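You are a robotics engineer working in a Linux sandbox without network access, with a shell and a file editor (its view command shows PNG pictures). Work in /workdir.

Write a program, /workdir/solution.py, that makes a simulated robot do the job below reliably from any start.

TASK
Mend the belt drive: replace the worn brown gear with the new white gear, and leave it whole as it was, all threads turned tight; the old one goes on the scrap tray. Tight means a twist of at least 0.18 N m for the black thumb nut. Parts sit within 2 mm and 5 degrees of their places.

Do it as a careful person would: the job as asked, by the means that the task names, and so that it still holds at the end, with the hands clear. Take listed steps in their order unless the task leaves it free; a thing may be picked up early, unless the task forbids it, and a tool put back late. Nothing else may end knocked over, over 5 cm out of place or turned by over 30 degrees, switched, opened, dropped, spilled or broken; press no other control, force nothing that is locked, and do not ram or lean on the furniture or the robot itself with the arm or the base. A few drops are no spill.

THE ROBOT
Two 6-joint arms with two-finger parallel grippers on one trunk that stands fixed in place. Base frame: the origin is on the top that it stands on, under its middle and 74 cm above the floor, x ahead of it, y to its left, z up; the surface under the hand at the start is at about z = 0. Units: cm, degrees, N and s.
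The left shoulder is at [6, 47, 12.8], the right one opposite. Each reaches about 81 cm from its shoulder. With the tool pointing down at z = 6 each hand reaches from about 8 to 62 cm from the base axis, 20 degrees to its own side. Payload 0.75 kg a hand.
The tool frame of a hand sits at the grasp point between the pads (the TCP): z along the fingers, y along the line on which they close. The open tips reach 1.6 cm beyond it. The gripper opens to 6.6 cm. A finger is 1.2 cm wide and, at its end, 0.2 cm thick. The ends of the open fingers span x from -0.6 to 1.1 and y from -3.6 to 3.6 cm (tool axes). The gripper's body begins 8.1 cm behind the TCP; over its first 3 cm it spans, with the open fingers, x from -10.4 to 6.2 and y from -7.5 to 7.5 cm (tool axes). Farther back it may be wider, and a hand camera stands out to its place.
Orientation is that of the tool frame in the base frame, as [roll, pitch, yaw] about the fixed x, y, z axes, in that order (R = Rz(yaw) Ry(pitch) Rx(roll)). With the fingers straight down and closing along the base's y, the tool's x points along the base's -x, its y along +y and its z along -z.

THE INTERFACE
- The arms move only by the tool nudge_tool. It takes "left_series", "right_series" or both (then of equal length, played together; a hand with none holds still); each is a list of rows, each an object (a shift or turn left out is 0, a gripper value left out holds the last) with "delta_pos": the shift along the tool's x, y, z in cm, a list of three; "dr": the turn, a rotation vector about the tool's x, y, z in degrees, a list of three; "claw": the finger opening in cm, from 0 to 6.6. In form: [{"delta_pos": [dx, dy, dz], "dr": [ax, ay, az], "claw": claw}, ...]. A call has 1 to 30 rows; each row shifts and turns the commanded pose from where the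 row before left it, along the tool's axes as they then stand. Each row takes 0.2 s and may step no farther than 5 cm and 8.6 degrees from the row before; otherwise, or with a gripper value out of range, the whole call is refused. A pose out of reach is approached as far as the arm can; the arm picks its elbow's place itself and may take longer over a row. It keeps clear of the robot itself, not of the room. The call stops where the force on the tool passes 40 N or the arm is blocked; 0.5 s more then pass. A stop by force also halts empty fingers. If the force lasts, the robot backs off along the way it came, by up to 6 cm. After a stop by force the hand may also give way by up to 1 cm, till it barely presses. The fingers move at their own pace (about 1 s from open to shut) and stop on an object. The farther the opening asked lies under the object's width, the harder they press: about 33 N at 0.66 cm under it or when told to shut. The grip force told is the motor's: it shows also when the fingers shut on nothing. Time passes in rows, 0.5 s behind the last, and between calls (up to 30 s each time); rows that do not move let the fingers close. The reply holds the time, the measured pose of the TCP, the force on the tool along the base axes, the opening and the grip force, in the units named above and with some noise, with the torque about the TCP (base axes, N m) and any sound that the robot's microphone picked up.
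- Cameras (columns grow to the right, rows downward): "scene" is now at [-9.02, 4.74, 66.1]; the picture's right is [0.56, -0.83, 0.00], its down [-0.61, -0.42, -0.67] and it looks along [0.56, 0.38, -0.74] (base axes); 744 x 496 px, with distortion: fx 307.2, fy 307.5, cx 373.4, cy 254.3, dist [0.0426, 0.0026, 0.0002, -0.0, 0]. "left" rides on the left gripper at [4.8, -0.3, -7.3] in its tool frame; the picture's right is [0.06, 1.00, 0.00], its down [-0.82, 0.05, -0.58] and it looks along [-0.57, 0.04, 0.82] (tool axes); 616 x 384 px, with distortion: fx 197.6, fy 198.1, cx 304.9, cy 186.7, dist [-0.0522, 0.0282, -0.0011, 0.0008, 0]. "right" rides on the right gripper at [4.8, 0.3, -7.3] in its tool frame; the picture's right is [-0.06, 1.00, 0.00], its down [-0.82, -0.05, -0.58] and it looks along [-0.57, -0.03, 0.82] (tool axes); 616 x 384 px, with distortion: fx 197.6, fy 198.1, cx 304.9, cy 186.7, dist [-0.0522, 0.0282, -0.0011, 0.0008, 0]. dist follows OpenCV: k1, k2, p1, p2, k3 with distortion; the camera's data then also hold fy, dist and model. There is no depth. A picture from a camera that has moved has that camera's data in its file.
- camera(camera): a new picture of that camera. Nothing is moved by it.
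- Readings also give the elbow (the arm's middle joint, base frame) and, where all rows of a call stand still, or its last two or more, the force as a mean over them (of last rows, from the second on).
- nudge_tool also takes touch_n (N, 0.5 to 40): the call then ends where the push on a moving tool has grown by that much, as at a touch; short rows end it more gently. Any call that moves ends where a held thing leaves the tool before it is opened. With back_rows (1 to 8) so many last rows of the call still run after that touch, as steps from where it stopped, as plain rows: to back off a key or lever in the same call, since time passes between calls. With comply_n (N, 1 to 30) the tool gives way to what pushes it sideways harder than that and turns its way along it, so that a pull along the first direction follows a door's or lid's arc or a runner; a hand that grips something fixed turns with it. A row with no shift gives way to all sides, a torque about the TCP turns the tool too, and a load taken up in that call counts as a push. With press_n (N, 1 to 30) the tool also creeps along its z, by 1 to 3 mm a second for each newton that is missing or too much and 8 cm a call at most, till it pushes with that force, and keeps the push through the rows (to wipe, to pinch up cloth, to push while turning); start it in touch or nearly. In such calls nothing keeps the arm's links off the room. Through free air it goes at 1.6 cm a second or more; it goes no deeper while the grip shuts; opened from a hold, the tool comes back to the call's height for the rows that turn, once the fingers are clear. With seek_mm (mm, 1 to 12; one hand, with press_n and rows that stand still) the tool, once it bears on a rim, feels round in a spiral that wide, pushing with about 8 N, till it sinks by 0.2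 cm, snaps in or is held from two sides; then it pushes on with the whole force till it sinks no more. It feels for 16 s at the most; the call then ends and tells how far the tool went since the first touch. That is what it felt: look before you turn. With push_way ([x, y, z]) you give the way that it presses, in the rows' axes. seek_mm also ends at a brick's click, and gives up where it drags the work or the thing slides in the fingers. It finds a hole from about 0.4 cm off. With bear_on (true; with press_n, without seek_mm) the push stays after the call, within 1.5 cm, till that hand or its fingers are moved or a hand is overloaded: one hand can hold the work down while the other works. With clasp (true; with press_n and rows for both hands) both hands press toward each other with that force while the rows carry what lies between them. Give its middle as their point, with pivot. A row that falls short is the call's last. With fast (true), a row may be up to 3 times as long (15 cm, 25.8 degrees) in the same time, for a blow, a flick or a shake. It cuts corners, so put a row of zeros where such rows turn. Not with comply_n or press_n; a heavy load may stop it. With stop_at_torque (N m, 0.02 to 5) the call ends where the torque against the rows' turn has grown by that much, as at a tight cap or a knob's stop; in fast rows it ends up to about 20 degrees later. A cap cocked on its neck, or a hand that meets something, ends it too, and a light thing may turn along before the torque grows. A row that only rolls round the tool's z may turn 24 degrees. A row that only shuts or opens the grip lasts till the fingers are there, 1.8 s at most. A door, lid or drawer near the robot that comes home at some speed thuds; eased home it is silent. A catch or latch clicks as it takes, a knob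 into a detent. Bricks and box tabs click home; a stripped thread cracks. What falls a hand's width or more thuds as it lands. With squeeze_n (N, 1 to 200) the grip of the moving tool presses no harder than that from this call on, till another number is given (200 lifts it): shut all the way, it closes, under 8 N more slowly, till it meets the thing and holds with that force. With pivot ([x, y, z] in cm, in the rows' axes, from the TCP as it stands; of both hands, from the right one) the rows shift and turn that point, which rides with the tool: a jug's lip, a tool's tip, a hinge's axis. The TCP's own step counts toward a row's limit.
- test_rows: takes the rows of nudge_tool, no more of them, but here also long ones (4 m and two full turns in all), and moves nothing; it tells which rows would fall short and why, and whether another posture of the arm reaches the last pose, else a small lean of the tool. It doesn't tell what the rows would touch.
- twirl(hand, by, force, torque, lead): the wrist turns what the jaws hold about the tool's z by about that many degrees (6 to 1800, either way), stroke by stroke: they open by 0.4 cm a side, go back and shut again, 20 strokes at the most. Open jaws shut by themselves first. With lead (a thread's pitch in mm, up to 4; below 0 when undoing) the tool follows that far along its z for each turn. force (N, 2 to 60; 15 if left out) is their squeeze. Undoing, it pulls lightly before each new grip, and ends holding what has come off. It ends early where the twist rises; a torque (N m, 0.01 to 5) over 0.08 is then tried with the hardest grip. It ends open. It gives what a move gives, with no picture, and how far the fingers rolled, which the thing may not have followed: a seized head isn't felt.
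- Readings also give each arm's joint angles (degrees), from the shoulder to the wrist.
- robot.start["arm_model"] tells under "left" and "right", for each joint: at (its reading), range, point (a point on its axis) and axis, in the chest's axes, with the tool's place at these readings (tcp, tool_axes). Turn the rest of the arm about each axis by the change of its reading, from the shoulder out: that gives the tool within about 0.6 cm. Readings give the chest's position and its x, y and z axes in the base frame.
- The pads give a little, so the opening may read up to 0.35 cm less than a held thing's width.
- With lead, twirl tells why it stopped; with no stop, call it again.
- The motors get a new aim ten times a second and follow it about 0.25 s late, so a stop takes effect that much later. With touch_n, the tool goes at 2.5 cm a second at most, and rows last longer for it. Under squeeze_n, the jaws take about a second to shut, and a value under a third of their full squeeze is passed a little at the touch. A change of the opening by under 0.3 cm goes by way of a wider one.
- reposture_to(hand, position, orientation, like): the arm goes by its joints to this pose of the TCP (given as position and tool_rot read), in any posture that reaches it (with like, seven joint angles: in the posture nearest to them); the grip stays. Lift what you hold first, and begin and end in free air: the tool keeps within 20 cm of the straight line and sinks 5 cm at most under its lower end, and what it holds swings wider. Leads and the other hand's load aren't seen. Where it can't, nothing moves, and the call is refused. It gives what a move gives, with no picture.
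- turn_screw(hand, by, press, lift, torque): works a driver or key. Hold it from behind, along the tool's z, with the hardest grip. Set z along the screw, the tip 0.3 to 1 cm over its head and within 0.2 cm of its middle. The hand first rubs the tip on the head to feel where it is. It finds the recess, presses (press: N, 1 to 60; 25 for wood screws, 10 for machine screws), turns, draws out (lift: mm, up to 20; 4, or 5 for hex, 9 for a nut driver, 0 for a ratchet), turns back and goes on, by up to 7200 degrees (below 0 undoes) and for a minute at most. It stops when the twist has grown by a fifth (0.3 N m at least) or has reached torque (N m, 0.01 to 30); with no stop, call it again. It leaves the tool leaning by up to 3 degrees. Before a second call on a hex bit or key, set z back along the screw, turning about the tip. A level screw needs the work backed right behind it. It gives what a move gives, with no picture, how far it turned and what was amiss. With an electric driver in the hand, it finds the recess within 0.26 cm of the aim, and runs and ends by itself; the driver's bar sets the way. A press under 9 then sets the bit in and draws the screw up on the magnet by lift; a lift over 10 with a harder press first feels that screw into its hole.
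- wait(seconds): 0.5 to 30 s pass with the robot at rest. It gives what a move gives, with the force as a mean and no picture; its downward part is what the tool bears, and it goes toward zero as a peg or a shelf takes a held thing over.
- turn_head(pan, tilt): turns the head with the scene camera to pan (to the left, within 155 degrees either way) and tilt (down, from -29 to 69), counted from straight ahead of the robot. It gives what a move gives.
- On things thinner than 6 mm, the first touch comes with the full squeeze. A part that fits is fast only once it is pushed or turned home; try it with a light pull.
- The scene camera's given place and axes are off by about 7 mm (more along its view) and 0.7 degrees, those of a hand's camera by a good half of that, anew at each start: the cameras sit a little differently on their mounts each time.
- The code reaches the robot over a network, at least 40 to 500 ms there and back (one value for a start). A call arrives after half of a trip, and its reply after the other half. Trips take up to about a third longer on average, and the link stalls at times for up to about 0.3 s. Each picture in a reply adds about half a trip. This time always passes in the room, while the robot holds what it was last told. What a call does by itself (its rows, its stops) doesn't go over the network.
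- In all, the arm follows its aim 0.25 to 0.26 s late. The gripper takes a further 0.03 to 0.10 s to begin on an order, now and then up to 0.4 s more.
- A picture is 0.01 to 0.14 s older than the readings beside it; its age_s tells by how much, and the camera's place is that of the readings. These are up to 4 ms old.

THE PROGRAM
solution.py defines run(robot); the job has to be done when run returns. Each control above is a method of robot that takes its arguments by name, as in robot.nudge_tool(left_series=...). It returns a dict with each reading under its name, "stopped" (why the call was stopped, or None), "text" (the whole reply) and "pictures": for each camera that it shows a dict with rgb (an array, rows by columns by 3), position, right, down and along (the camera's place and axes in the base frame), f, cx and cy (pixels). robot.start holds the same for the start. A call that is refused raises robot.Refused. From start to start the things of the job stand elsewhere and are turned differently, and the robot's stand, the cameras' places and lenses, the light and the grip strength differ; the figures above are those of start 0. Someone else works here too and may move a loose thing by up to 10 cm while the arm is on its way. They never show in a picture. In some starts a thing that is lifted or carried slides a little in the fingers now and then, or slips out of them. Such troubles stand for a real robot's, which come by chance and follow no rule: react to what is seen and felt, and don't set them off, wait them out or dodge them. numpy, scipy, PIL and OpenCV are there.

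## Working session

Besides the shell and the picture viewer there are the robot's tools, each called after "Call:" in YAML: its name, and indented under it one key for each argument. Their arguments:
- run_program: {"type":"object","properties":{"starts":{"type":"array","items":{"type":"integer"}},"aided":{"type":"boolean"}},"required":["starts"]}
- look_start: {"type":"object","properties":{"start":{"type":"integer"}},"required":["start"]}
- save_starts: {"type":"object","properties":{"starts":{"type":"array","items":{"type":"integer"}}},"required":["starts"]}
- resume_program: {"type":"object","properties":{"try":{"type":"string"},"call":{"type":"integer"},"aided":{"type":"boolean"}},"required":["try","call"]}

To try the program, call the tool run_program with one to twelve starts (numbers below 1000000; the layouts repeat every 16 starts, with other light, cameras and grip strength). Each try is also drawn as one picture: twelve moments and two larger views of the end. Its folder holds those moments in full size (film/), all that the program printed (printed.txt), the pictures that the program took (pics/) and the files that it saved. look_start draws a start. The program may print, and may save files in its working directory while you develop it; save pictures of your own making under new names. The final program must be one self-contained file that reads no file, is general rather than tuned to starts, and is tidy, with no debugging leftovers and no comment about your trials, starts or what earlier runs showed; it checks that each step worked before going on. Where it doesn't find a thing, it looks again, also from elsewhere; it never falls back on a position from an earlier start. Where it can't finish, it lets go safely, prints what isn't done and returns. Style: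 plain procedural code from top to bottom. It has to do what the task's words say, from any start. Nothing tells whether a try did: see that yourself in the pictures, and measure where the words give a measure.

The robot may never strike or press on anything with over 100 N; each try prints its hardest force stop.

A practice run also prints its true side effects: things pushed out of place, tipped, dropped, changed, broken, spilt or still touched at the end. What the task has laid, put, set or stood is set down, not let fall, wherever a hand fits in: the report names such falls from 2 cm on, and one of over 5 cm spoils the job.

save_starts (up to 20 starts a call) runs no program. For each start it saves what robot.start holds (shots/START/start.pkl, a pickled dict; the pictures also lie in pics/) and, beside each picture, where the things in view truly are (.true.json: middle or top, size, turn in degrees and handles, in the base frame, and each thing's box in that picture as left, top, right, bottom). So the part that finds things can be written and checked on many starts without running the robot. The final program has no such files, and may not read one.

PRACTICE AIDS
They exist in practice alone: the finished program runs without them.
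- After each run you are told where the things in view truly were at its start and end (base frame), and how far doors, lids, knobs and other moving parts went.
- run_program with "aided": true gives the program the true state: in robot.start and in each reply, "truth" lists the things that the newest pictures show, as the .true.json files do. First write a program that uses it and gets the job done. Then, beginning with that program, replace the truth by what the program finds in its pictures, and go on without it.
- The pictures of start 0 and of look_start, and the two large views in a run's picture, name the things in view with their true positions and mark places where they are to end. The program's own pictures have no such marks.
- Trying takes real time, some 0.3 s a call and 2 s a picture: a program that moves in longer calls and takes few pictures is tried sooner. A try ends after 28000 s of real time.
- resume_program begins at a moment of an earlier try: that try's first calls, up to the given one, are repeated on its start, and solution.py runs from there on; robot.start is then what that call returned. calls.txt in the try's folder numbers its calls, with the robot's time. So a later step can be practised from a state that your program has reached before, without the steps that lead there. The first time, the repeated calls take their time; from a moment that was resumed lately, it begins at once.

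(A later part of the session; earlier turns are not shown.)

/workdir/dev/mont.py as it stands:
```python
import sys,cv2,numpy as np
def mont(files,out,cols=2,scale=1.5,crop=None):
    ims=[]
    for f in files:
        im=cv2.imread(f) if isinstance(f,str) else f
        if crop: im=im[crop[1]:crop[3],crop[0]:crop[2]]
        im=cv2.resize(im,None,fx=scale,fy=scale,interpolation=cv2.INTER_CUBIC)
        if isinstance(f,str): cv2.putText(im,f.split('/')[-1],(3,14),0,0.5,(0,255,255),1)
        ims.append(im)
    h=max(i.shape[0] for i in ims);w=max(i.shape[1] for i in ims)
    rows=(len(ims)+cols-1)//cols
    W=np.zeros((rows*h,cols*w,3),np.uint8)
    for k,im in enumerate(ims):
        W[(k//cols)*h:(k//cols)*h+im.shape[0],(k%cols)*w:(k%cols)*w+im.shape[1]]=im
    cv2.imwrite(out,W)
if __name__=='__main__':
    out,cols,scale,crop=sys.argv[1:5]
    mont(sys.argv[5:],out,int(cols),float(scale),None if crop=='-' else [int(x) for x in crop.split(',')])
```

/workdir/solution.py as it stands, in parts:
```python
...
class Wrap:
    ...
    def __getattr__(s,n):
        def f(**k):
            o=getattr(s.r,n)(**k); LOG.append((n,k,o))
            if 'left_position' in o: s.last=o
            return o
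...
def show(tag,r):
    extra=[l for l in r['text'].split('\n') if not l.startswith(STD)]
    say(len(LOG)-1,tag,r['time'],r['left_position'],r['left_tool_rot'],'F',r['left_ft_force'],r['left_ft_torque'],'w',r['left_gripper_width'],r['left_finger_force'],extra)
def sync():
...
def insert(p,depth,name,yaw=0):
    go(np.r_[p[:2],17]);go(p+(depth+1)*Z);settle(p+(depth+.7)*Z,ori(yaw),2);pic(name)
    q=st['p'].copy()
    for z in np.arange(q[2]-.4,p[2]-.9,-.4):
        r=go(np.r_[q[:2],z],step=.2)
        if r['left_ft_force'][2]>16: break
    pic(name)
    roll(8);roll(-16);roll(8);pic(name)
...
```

```bash
cd /workdir
mkdir -p src && cat > src/20_fit.py <<'EOF'
# ---------------------------------------------------------------- poses and pictures

def pose(place=(0, 0, 0), axes=np.eye(3)):
    frame = np.eye(4)
    frame[:3, :3], frame[:3, 3] = axes, place
    return frame


def about_z(degrees):
    return Rotation.from_euler("z", degrees, degrees=True).as_matrix()


def apply(frame, points):
    return np.asarray(points, float) @ frame[:3, :3].T + frame[:3, 3]


def gap(start, end):
    """Shift and rotation vector that lead from one pose to another."""
    return np.r_[end[:3, 3] - start[:3, 3], Rotation.from_matrix(end[:3, :3] @ start[:3, :3].T).as_rotvec()]


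def moved(frame, step):
    return pose(frame[:3, 3] + step[:3], Rotation.from_rotvec(step[3:]).as_matrix() @ frame[:3, :3])


def yaw_of(frame):
    return np.degrees(np.arctan2(-frame[0, 1], frame[1, 1]))


def tilt_of(frame):
    return np.degrees(np.arccos(np.clip(frame[2, 2], -1, 1)))


def wrapped(angle, period=360):
    return (angle + period / 2) % period - period / 2


def camera_pose(picture):
    axes = np.array([picture["right"], picture["down"], picture["along"]], float).T
    return pose(picture["position"], Rotation.from_matrix(axes).as_matrix())


def project(picture, points):
    """Pixels of points given in the camera's frame."""
    depth = np.maximum(points[..., 2], 0.1)
    x, y = np.clip(points[..., 0] / depth, -4, 4), np.clip(points[..., 1] / depth, -4, 4)
    k1, k2, p1, p2, k3 = picture.get("dist", np.zeros(5))
    r2 = x * x + y * y
    gain = 1 + r2 * (k1 + r2 * (k2 + r2 * k3))
    u = x * gain + 2 * p1 * x * y + p2 * (r2 + 2 * x * x)
    v = y * gain + 2 * p2 * x * y + p1 * (r2 + 2 * y * y)
    return np.stack([picture["f"] * u + picture["cx"], picture.get("fy", picture["f"]) * v + picture["cy"]], -1)


def sample(image, pixels):
    flat = pixels.reshape(-1, pixels.shape[-2], 2).astype(np.float32)
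    values = cv2.remap(image.astype(np.float32), flat, None, cv2.INTER_LINEAR, borderMode=cv2.BORDER_REPLICATE)
    return values.reshape(pixels.shape[:-1] + image.shape[2:])


def in_view(picture, pixels):
    rows, columns = picture["rgb"].shape[:2]
    inside = ((pixels > 3) & (pixels < (columns - 4, rows - 4))).all(-1)
    if "fingers" in picture:
        inside &= sample(picture["fingers"], pixels) < 0.5
    return inside


# ---------------------------------------------------------------- fitting a shape's edges to a picture

def spans(count):
    """Five fractions inside each of so many equal pieces of 0..1."""
    return (np.arange(count)[:, None] + np.linspace(0.1, 0.9, 5)) / count


def line(start, end, piece=0.8):
    start, end = np.array(start, float), np.array(end, float)
    return start + spans(max(1, round(norm(end - start) / piece)))[..., None] * (end - start)


def rim(x, y, z, radius, count=0):
    angle = 2 * np.pi * spans(count or round(5 + 9 * radius))
    return np.stack([x + radius * np.cos(angle), y + radius * np.sin(angle), np.full_like(angle, z)], -1)


def outline(shape, eye):
    """Short pieces of a shape's edges, with the flanks that its cylinders show to the eye."""
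    pieces = list(shape["edges"])
    for x, y, radius, foot, top in shape.get("flanks", ()):
        away = eye[:2] - (x, y)
        if norm(away) > 1.5 * radius:
            for side in (-1, 1):
                angle = np.arctan2(away[1], away[0]) + side * np.arccos(radius / norm(away))
                at = (x + radius * np.cos(angle), y + radius * np.sin(angle))
                pieces.append(line((*at, foot), (*at, top)))
    return np.concatenate(pieces)


def hidden(points, bodies):
    """Which points lie behind one of the bodies, each a shape with its pose, all in the camera's frame."""
    behind = np.zeros(points.shape[:-1], bool)
    for shape, frame in bodies:
        local, eye = apply(inv(frame), points), inv(frame)[:3, 3]
        way = eye - local + 1e-9
        flat, flat_way = local[..., :2], way[..., :2]
        for x, y, radius, foot, top in shape.get("solids", ()):
            ends = np.clip((np.array([foot + 0.02, top - 0.02]) - local[..., 2:]) / way[..., 2:], 0, 1)
            first, last = ends.min(-1), ends.max(-1)
            nearest = np.clip((((x, y) - flat) * flat_way).sum(-1) / (flat_way ** 2).sum(-1), first, last)
            behind |= (last > first) & (norm(flat + nearest[..., None] * flat_way - (x, y), axis=-1) < radius - 0.01)
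        for half_x, half_y, height in shape.get("sheets", ()):
            part = (height - 0.02 - local[..., 2]) / way[..., 2]
            behind |= (part > 0) & (part < 1) & (abs(flat + part[..., None] * flat_way) < (half_x, half_y)).all(-1)
    return behind


def edge_candidates(picture, pixels, normals, reach):
    """Offsets and weights of the clearest steps in colour across each piece."""
    offsets = np.arange(-reach - 2, reach + 2.1, 0.5)
    across = pixels[:, :, None] + offsets[:, None] * normals[:, :, None]
    profile = sample(picture["rgb"], across).mean(1)
    slope = 2 * norm(gaussian_filter1d(profile, 1.2, axis=1, order=1, mode="nearest"), axis=-1) / np.sqrt(3)
    before, here, after = slope[:, 2:-4], slope[:, 3:-3], slope[:, 4:-2]
    peaks = np.where((here > before) & (here >= after) & (here > 0.8), here, 0)
    places = offsets[3:-3] + 0.25 * np.clip((after - before) / np.maximum(2 * here - before - after, 1e-6), -1, 1)
    clearness = peaks / (peaks + 3) * peaks / (maximum_filter1d(peaks, 13, axis=1) + 1e-6)
    best = np.argsort(-clearness, axis=1)[:, :int(2 + reach / 2)]
    return np.take_along_axis(places, best, 1), np.take_along_axis(clearness, best, 1)


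def best_step(slopes, offsets, weights, start, guesses, widths):
    """From many first guesses, the change of pose (in prior sigmas) that puts most pieces on edges."""
    steps = guesses
    for width in widths:
        miss = offsets - (steps @ slopes.T)[:, :, None]
        pull = weights * np.exp(-0.5 * (miss / width) ** 2)
        total = pull.sum(-1) + 1e-9
        trust = total / (total + 0.15) * weights.max(-1) / width ** 2
        normal = (trust[:, None, :] * slopes.T) @ slopes + np.eye(6)
        wanted = (trust * (pull * offsets).sum(-1) / total) @ slopes - start
        steps = np.linalg.solve(normal, wanted[..., None])[..., 0]
    miss = offsets - (steps @ slopes.T)[:, :, None]
    agreement = (weights * np.exp(-0.5 * (miss / 0.7) ** 2)).max(-1)
    winner = np.argmax(agreement.sum(-1) - 0.15 * ((steps + start) ** 2).sum(-1))
    return steps[winner], agreement[winner], normal[winner]


def fit(picture, shape, guess, sigma, others=(), pivot=(0, 0, 0)):
    """Pose of a shape in the camera's frame, near a guess.

    sigma is the guess's doubt in the shape's axes (cm, then degrees about the pivot). Returns the pose,
    the share of the shape's visible edges that the picture confirms, and the remaining covariance.
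    """
    scale = np.r_[sigma[:3], np.radians(sigma[3:])]

    def placed(change):
        return guess @ moved(pose(pivot), change * scale) @ inv(pose(pivot))

    change = np.zeros(6)
    for attempt in range(3):
        frame = placed(change)
        pieces = outline(shape, inv(frame)[:3, 3])
        points = apply(frame, pieces)
        pixels = project(picture, points)
        seen = (in_view(picture, pixels) & (points[..., 2] > 1) & ~hidden(points, [(shape, frame), *others])).all(1)
        if seen.sum() < 6:
            return guess, 0.0, np.diag(scale ** 2)
        pieces, pixels = pieces[seen], pixels[seen]
        normals = np.gradient(pixels, axis=1)[..., ::-1] * (1, -1)
        normals /= norm(normals, axis=-1, keepdims=True) + 1e-9
        shifted = np.array([project(picture, apply(placed(change + 1e-3 * axis), pieces)) for axis in np.eye(6)])
        slopes = 1e3 * ((shifted - pixels) * normals).sum(-1).mean(-1).T
        if attempt == 0:
            reach = np.clip(np.ceil(2.5 * np.percentile(norm(slopes, axis=1), 80)), 4, 24)
            guesses = np.random.default_rng(0).normal(size=(200, 6)) * np.linspace(0, 1.5, 200)[:, None] ** 0.5
            widths = np.geomspace(max(reach / 6, 1.5), 0.7, 9)
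        else:
            reach, guesses, widths = 3, np.zeros((1, 6)), (0.8, 0.6, 0.5, 0.5)
        step, agreement, normal = best_step(slopes, *edge_candidates(picture, pixels, normals, reach),
                                            change, guesses, widths)
        change = change + step
    return placed(change), agreement.mean(), inv(normal) * np.outer(scale, scale)


EOF
cat > src/00_head.py <<'EOF'
import cv2
import numpy as np
from numpy.linalg import inv, norm
from scipy.ndimage import gaussian_filter1d, maximum_filter1d
from scipy.spatial.transform import Rotation

EOF
cat > dev/vis.py <<'EOF'
import sys,glob,pickle,json
from scipy.optimize import least_squares
for f in ['00_head','20_fit']: exec(open(f'/workdir/src/{f}.py').read())
np.set_printoptions(precision=3,suppress=True,linewidth=170)
from mont import mont
def tool(r): return pose(r['left_position'],Rotation.from_euler('xyz',r['left_tool_rot'],degrees=True).as_matrix())
def shots(run):
    log=pickle.load(open(f'/workdir/runs/{run}/log.pkl','rb'));out=[];last=None
    for i,(n,k,r) in enumerate(log):
        if 'left_position' in r: last=r
        if n=='camera' and k['camera']=='left':
            p=dict(r['pictures']['left']);p.update(reading=last,truth=r.get('truth'),id=f'{run}:{i}');out.append(p)
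    return out
def draw(p,bodies,s=3,crop=None,occl=True):
    im=cv2.resize(np.ascontiguousarray(p['rgb'][...,::-1]).astype(np.uint8),None,fx=s,fy=s,interpolation=cv2.INTER_CUBIC)
    for k,(shape,F) in enumerate(bodies):
        P=apply(F,outline(shape,inv(F)[:3,3]));u=project(p,P)
        ok=(in_view(p,u)&~hidden(P,bodies)).all(1) if occl else np.ones(len(u),bool)
        for x,y in ((u[ok][:,::2].reshape(-1,2)+.5)*s-.5):
            if abs(x)<5000 and abs(y)<5000: cv2.circle(im,(int(x*16),int(y*16)),10,[(0,0,255),(0,255,0),(255,0,255),(0,255,255),(255,255,0),(0,128,255),(0,255,0)][k%7],-1,cv2.LINE_AA,4)
    if crop: im=im[int(crop[1]*s):int(crop[3]*s),int(crop[0]*s):int(crop[2]*s)].copy()
    cv2.putText(im,str(p.get('id','')),(3,14),0,0.5,(0,255,255),1)
    return im
def measure(p,shape,F,others=(),reach=2):
    "indices of seen pieces, their measured edge pixels, normals, weights"
    pc=outline(shape,inv(F)[:3,3]);P=apply(F,pc);u=project(p,P)
    ok=(in_view(p,u)&(P[...,2]>1)&~hidden(P,[(shape,F),*others])).all(1)
    if ok.sum()<1: return None
    u=u[ok];n=np.gradient(u,axis=1)[...,::-1]*(1,-1);n/=norm(n,axis=-1,keepdims=True)+1e-9
    o,w=edge_candidates(p,u,n,reach);b=np.argmax(w*np.exp(-.5*(o/reach)**2),1);a=np.arange(len(o))
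    return np.where(ok)[0],u+o[a,b][:,None,None]*n,n,w[a,b]
EOF
cat > tmp/t3.py <<'EOF'
import sys; sys.path.insert(0,'dev')
from vis import *
S=[pickle.load(open(f'shots/{i}/start.pkl','rb')) for i in range(16)]
for s in S[:3]: print(inv(tool(s))@camera_pose(s['pictures']['left']))
p=S[0]['pictures']['left'];X=inv(tool(S[0]))@camera_pose(p)
k=1.4034
obs=[((238.5,143.4),(372.2,151.1)),((241,160.5),(367.9,166.8)),((100/k,258/k),(750/k,287/k)),((225/k,495/k),(608/k,500/k)),((90/k,363/k),(763/k,390/k)),((48/k,460/k),(795/k,475/k)),((123/k,494/k),(713/k,501/k))]
def res(x):
    F=inv(moved(X,x[:6]));P=x[6:].reshape(-1,3)
    return np.r_[(np.stack([project(p,apply(F,P*(1,-1,1))),project(p,apply(F,P))],1)-obs).ravel(),x[:3]/.2,x[3:6]/.005]
r=least_squares(res,np.r_[np.zeros(6),np.tile([0,3.3,0],len(obs))]);print(r.x[:6],r.x[6:].reshape(-1,3))
ims=[np.ascontiguousarray(q['rgb'][...,::-1]) for q in shots('004_start6')[:3]]
mont(ims,'tmp/a.png',1,2.2,(0,120,616,384))
EOF
python3 tmp/t3.py
```

```text
[[ 0.06  -0.816 -0.574  4.81 ]
 [ 0.998  0.049  0.034 -0.327]
 [ 0.001 -0.575  0.818 -7.362]
 [ 0.     0.     0.     1.   ]]
[[ 0.059 -0.817 -0.573  4.83 ]
 [ 0.998  0.049  0.034 -0.215]
 [-0.    -0.574  0.819 -7.392]
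 [ 0.     0.     0.     1.   ]]
[[ 0.061 -0.817 -0.574  4.754]
 [ 0.998  0.049  0.036 -0.247]
 [-0.001 -0.575  0.818 -7.371]
 [ 0.     0.     0.     1.   ]]
[ 0.    -0.    -0.    -0.004 -0.    -0.002] [[ 0.906  3.247  1.51 ]
 [ 0.125  3.163  1.293]
 [ 2.343  4.857 -4.136]
 [-2.814  4.195 -5.477]
 [ 1.98   3.802 -5.576]
 [ 1.45   3.799 -6.208]
 [-0.072  4.101 -6.101]]
```

View /workdir/tmp/a.png

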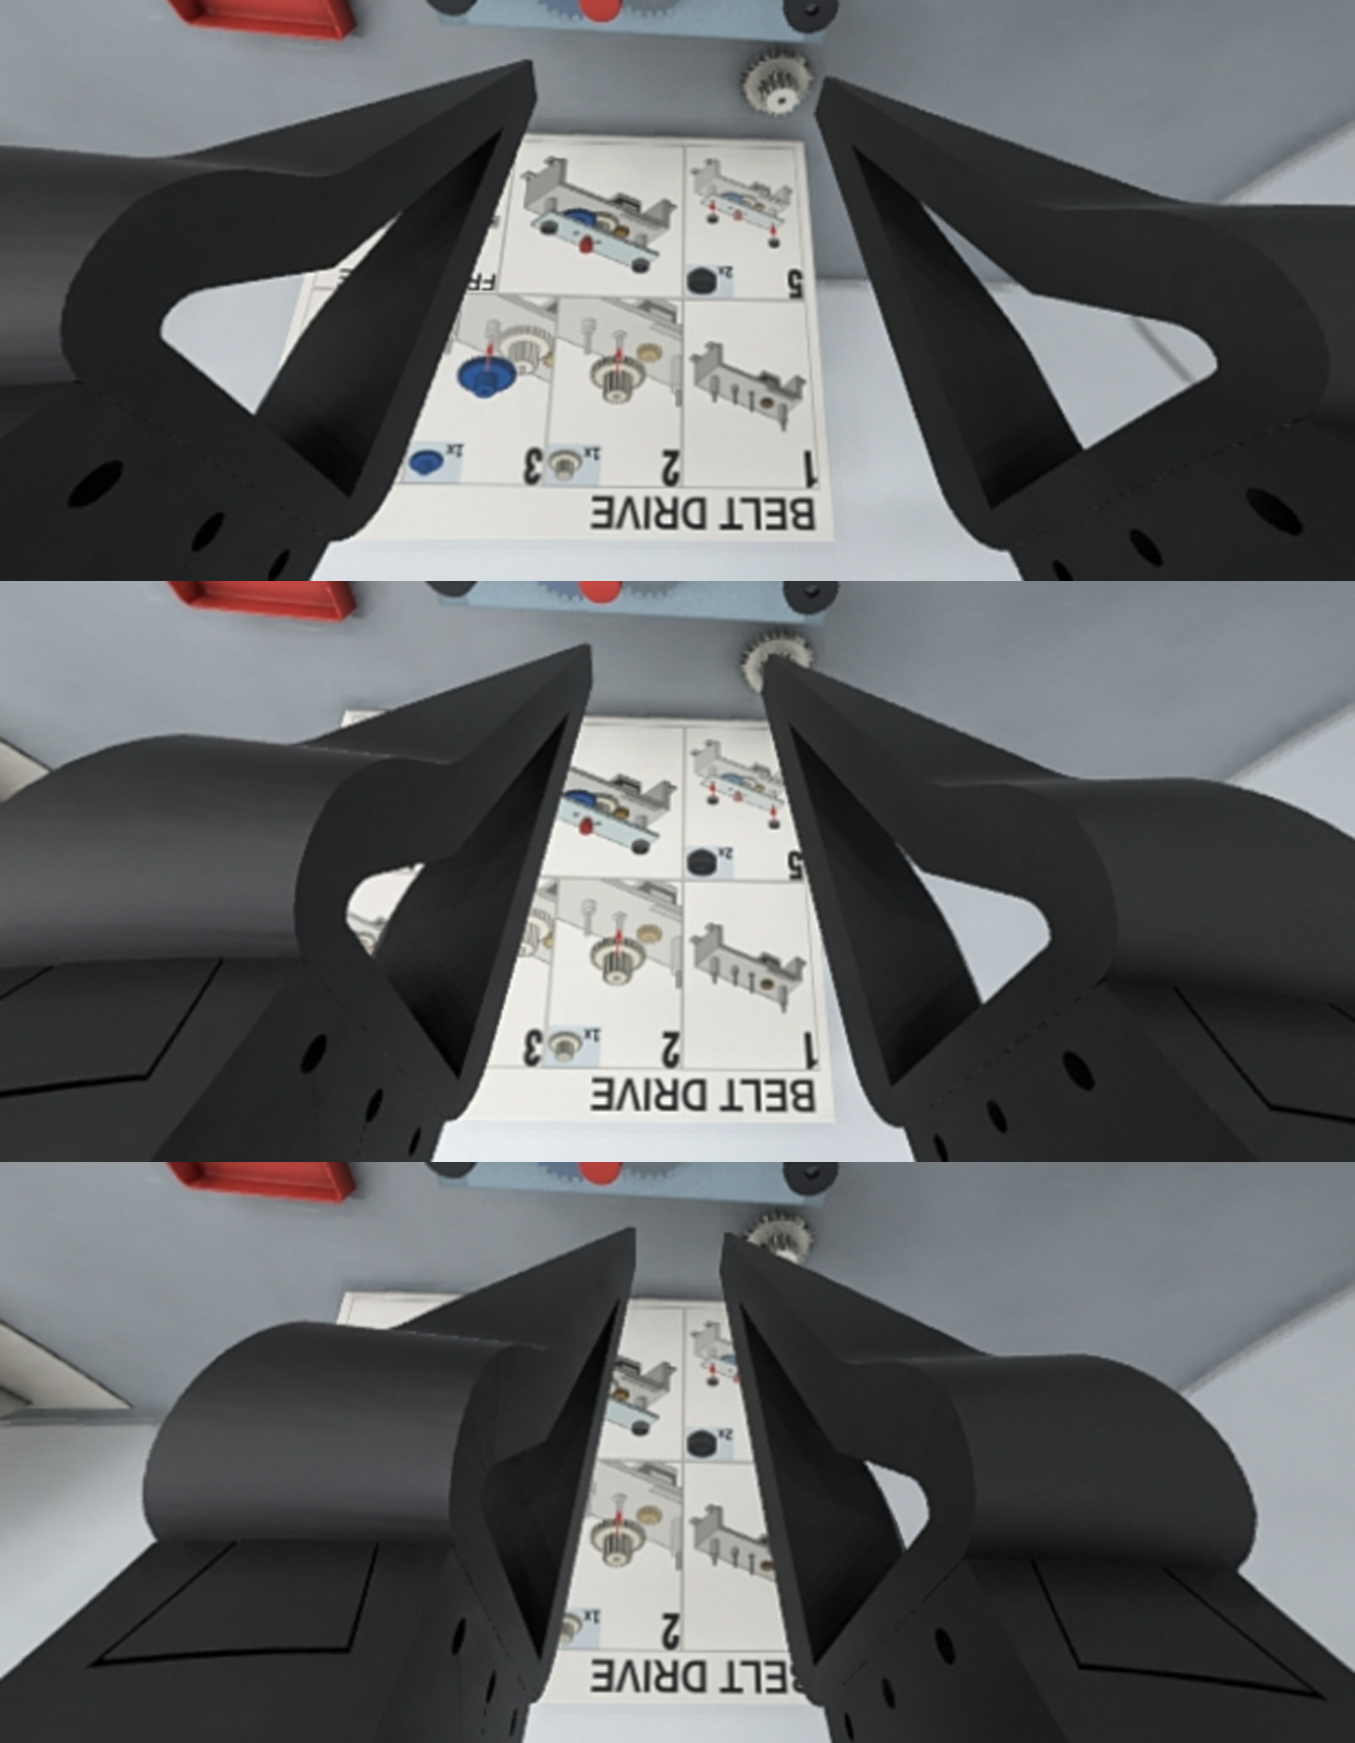

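```bash
cd /workdir && ls -la . dev src tmp runs && cat src/00_head.py src/20_fit.py
```

```text
.:
total 48
drwxr-xr-x  9 agent agent 4096 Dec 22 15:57 .
drwxr-xr-x 22 root  root  4096 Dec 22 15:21 ..
drwxr-xr-x  2 agent agent 4096 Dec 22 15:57 dev
drwxr-xr-x  2 agent agent 4096 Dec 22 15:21 pics
drwxr-xr-x 10 agent agent 4096 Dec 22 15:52 runs
drwxr-xr-x 18 agent agent 4096 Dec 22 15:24 shots
-rw-r--r--  1 agent agent 4897 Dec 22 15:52 solution.py
drwxr-xr-x  2 agent agent 4096 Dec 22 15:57 src
drwxr-xr-x  3 agent agent 4096 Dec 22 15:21 start0
drwxr-xr-x  2 agent agent 4096 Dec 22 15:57 tmp

dev:
total 28
drwxr-xr-x 2 agent agent 4096 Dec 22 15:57 .
drwxr-xr-x 9 agent agent 4096 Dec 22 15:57 ..
-rw-r--r-- 1 agent agent 1066 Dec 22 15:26 common.py
-rw-r--r-- 1 agent agent 3740 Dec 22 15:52 exp_lib.py
-rw-r--r-- 1 agent agent  824 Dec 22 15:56 kin.py
-rw-r--r-- 1 agent agent  858 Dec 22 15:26 mont.py
-rw-r--r-- 1 agent agent 1996 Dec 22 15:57 vis.py

runs:
total 40
drwxr-xr-x 10 agent agent 4096 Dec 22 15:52 .
drwxr-xr-x  9 agent agent 4096 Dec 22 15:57 ..
drwxr-xr-x  4 agent agent 4096 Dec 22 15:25 002_start0
drwxr-xr-x  4 agent agent 4096 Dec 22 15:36 003_start0
drwxr-xr-x  4 agent agent 4096 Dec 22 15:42 004_start0
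drwxr-xr-x  4 agent agent 4096 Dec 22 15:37 004_start1
drwxr-xr-x  4 agent agent 4096 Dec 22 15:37 004_start3
drwxr-xr-x  4 agent agent 4096 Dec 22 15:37 004_start6
drwxr-xr-x  4 agent agent 4096 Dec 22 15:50 005_start0
drwxr-xr-x  4 agent agent 4096 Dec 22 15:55 006_start0

src:
total 24
drwxr-xr-x 2 agent agent 4096 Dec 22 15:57 .
drwxr-xr-x 9 agent agent 4096 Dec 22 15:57 ..
-rw-r--r-- 1 agent agent  173 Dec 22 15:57 00_head.py
-rw-r--r-- 1 agent agent 8421 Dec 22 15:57 20_fit.py

tmp:
total 10988
drwxr-xr-x 2 agent agent    4096 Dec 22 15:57 .
drwxr-xr-x 9 agent agent    4096 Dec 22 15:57 ..
-rw-r--r-- 1 agent agent 2158422 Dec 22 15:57 a.png
-rw-r--r-- 1 agent agent 2296860 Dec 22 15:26 b.png
-rw-r--r-- 1 agent agent    1157 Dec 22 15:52 e.py
-rw-r--r-- 1 agent agent 3337701 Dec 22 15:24 scenes0.png
-rw-r--r-- 1 agent agent 3428621 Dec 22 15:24 scenes1.png
-rw-r--r-- 1 agent agent    1887 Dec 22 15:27 t1.py
-rw-r--r-- 1 agent agent    1530 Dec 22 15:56 t2.py
-rw-r--r-- 1 agent agent     886 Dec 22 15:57 t3.py
import cv2
import numpy as np
from numpy.linalg import inv, norm
from scipy.ndimage import gaussian_filter1d, maximum_filter1d
from scipy.spatial.transform import Rotation

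# ---------------------------------------------------------------- poses and pictures

def pose(place=(0, 0, 0), axes=np.eye(3)):
    frame = np.eye(4)
    frame[:3, :3], frame[:3, 3] = axes, place
    return frame


def about_z(degrees):
    return Rotation.from_euler("z", degrees, degrees=True).as_matrix()


def apply(frame, points):
    return np.asarray(points, float) @ frame[:3, :3].T + frame[:3, 3]


def gap(start, end):
    """Shift and rotation vector that lead from one pose to another."""
    return np.r_[end[:3, 3] - start[:3, 3], Rotation.from_matrix(end[:3, :3] @ start[:3, :3].T).as_rotvec()]


def moved(frame, step):
    return pose(frame[:3, 3] + step[:3], Rotation.from_rotvec(step[3:]).as_matrix() @ frame[:3, :3])


def yaw_of(frame):
    return np.degrees(np.arctan2(-frame[0, 1], frame[1, 1]))


def tilt_of(frame):
    return np.degrees(np.arccos(np.clip(frame[2, 2], -1, 1)))


def wrapped(angle, period=360):
    return (angle + period / 2) % period - period / 2


def camera_pose(picture):
    axes = np.array([picture["right"], picture["down"], picture["along"]], float).T
    return pose(picture["position"], Rotation.from_matrix(axes).as_matrix())


def project(picture, points):
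    """Pixels of points given in the camera's frame."""
    depth = np.maximum(points[..., 2], 0.1)
    x, y = np.clip(points[..., 0] / depth, -4, 4), np.clip(points[..., 1] / depth, -4, 4)
    k1, k2, p1, p2, k3 = picture.get("dist", np.zeros(5))
    r2 = x * x + y * y
    gain = 1 + r2 * (k1 + r2 * (k2 + r2 * k3))
    u = x * gain + 2 * p1 * x * y + p2 * (r2 + 2 * x * x)
    v = y * gain + 2 * p2 * x * y + p1 * (r2 + 2 * y * y)
    return np.stack([picture["f"] * u + picture["cx"], picture.get("fy", picture["f"]) * v + picture["cy"]], -1)


def sample(image, pixels):
    flat = pixels.reshape(-1, pixels.shape[-2], 2).astype(np.float32)
    values = cv2.remap(image.astype(np.float32), flat, None, cv2.INTER_LINEAR, borderMode=cv2.BORDER_REPLICATE)
    return values.reshape(pixels.shape[:-1] + image.shape[2:])


def in_view(picture, pixels):
    rows, columns = picture["rgb"].shape[:2]
    inside = ((pixels > 3) & (pixels < (columns - 4, rows - 4))).all(-1)
    if "fingers" in picture:
        inside &= sample(picture["fingers"], pixels) < 0.5
    return inside


# ---------------------------------------------------------------- fitting a shape's edges to a picture

def spans(count):
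    """Five fractions inside each of so many equal pieces of 0..1."""
    return (np.arange(count)[:, None] + np.linspace(0.1, 0.9, 5)) / count


def line(start, end, piece=0.8):
    start, end = np.array(start, float), np.array(end, float)
    return start + spans(max(1, round(norm(end - start) / piece)))[..., None] * (end - start)


def rim(x, y, z, radius, count=0):
    angle = 2 * np.pi * spans(count or round(5 + 9 * radius))
    return np.stack([x + radius * np.cos(angle), y + radius * np.sin(angle), np.full_like(angle, z)], -1)


def outline(shape, eye):
    """Short pieces of a shape's edges, with the flanks that its cylinders show to the eye."""
    pieces = list(shape["edges"])
    for x, y, radius, foot, top in shape.get("flanks", ()):
        away = eye[:2] - (x, y)
        if norm(away) > 1.5 * radius:
            for side in (-1, 1):
                angle = np.arctan2(away[1], away[0]) + side * np.arccos(radius / norm(away))
                at = (x + radius * np.cos(angle), y + radius * np.sin(angle))
                pieces.append(line((*at, foot), (*at, top)))
    return np.concatenate(pieces)


def hidden(points, bodies):
    """Which points lie behind one of the bodies, each a shape with its pose, all in the camera's frame."""
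    behind = np.zeros(points.shape[:-1], bool)
    for shape, frame in bodies:
        local, eye = apply(inv(frame), points), inv(frame)[:3, 3]
        way = eye - local + 1e-9
        flat, flat_way = local[..., :2], way[..., :2]
        for x, y, radius, foot, top in shape.get("solids", ()):
            ends = np.clip((np.array([foot + 0.02, top - 0.02]) - local[..., 2:]) / way[..., 2:], 0, 1)
            first, last = ends.min(-1), ends.max(-1)
            nearest = np.clip((((x, y) - flat) * flat_way).sum(-1) / (flat_way ** 2).sum(-1), first, last)
            behind |= (last > first) & (norm(flat + nearest[..., None] * flat_way - (x, y), axis=-1) < radius - 0.01)
        for half_x, half_y, height in shape.get("sheets", ()):
            part = (height - 0.02 - local[..., 2]) / way[..., 2]
            behind |= (part > 0) & (part < 1) & (abs(flat + part[..., None] * flat_way) < (half_x, half_y)).all(-1)
    return behind


def edge_candidates(picture, pixels, normals, reach):
    """Offsets and weights of the clearest steps in colour across each piece."""
    offsets = np.arange(-reach - 2, reach + 2.1, 0.5)
    across = pixels[:, :, None] + offsets[:, None] * normals[:, :, None]
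    profile = sample(picture["rgb"], across).mean(1)
    slope = 2 * norm(gaussian_filter1d(profile, 1.2, axis=1, order=1, mode="nearest"), axis=-1) / np.sqrt(3)
    before, here, after = slope[:, 2:-4], slope[:, 3:-3], slope[:, 4:-2]
    peaks = np.where((here > before) & (here >= after) & (here > 0.8), here, 0)
    places = offsets[3:-3] + 0.25 * np.clip((after - before) / np.maximum(2 * here - before - after, 1e-6), -1, 1)
    clearness = peaks / (peaks + 3) * peaks / (maximum_filter1d(peaks, 13, axis=1) + 1e-6)
    best = np.argsort(-clearness, axis=1)[:, :int(2 + reach / 2)]
    return np.take_along_axis(places, best, 1), np.take_along_axis(clearness, best, 1)


def best_step(slopes, offsets, weights, start, guesses, widths):
    """From many first guesses, the change of pose (in prior sigmas) that puts most pieces on edges."""
    steps = guesses
    for width in widths:
        miss = offsets - (steps @ slopes.T)[:, :, None]
        pull = weights * np.exp(-0.5 * (miss / width) ** 2)
        total = pull.sum(-1) + 1e-9
        trust = total / (total + 0.15) * weights.max(-1) / width ** 2
        normal = (trust[:, None, :] * slopes.T) @ slopes + np.eye(6)
        wanted = (trust * (pull * offsets).sum(-1) / total) @ slopes - start
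        steps = np.linalg.solve(normal, wanted[..., None])[..., 0]
    miss = offsets - (steps @ slopes.T)[:, :, None]
    agreement = (weights * np.exp(-0.5 * (miss / 0.7) ** 2)).max(-1)
    winner = np.argmax(agreement.sum(-1) - 0.15 * ((steps + start) ** 2).sum(-1))
    return steps[winner], agreement[winner], normal[winner]


def fit(picture, shape, guess, sigma, others=(), pivot=(0, 0, 0)):
    """Pose of a shape in the camera's frame, near a guess.

    sigma is the guess's doubt in the shape's axes (cm, then degrees about the pivot). Returns the pose,
    the share of the shape's visible edges that the picture confirms, and the remaining covariance.
    """
    scale = np.r_[sigma[:3], np.radians(sigma[3:])]

    def placed(change):
        return guess @ moved(pose(pivot), change * scale) @ inv(pose(pivot))

    change = np.zeros(6)
    for attempt in range(3):
        frame = placed(change)
        pieces = outline(shape, inv(frame)[:3, 3])
        points = apply(frame, pieces)
        pixels = project(picture, points)
        seen = (in_view(picture, pixels) & (points[..., 2] > 1) & ~hidden(points, [(shape, frame), *others])).all(1)
        if seen.sum() < 6:
            return guess, 0.0, np.diag(scale ** 2)
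        pieces, pixels = pieces[seen], pixels[seen]
        normals = np.gradient(pixels, axis=1)[..., ::-1] * (1, -1)
        normals /= norm(normals, axis=-1, keepdims=True) + 1e-9
        shifted = np.array([project(picture, apply(placed(change + 1e-3 * axis), pieces)) for axis in np.eye(6)])
        slopes = 1e3 * ((shifted - pixels) * normals).sum(-1).mean(-1).T
        if attempt == 0:
            reach = np.clip(np.ceil(2.5 * np.percentile(norm(slopes, axis=1), 80)), 4, 24)
            guesses = np.random.default_rng(0).normal(size=(200, 6)) * np.linspace(0, 1.5, 200)[:, None] ** 0.5
            widths = np.geomspace(max(reach / 6, 1.5), 0.7, 9)
        else:
            reach, guesses, widths = 3, np.zeros((1, 6)), (0.8, 0.6, 0.5, 0.5)
        step, agreement, normal = best_step(slopes, *edge_candidates(picture, pixels, normals, reach),
                                            change, guesses, widths)
        change = change + step
    return placed(change), agreement.mean(), inv(normal) * np.outer(scale, scale)
```

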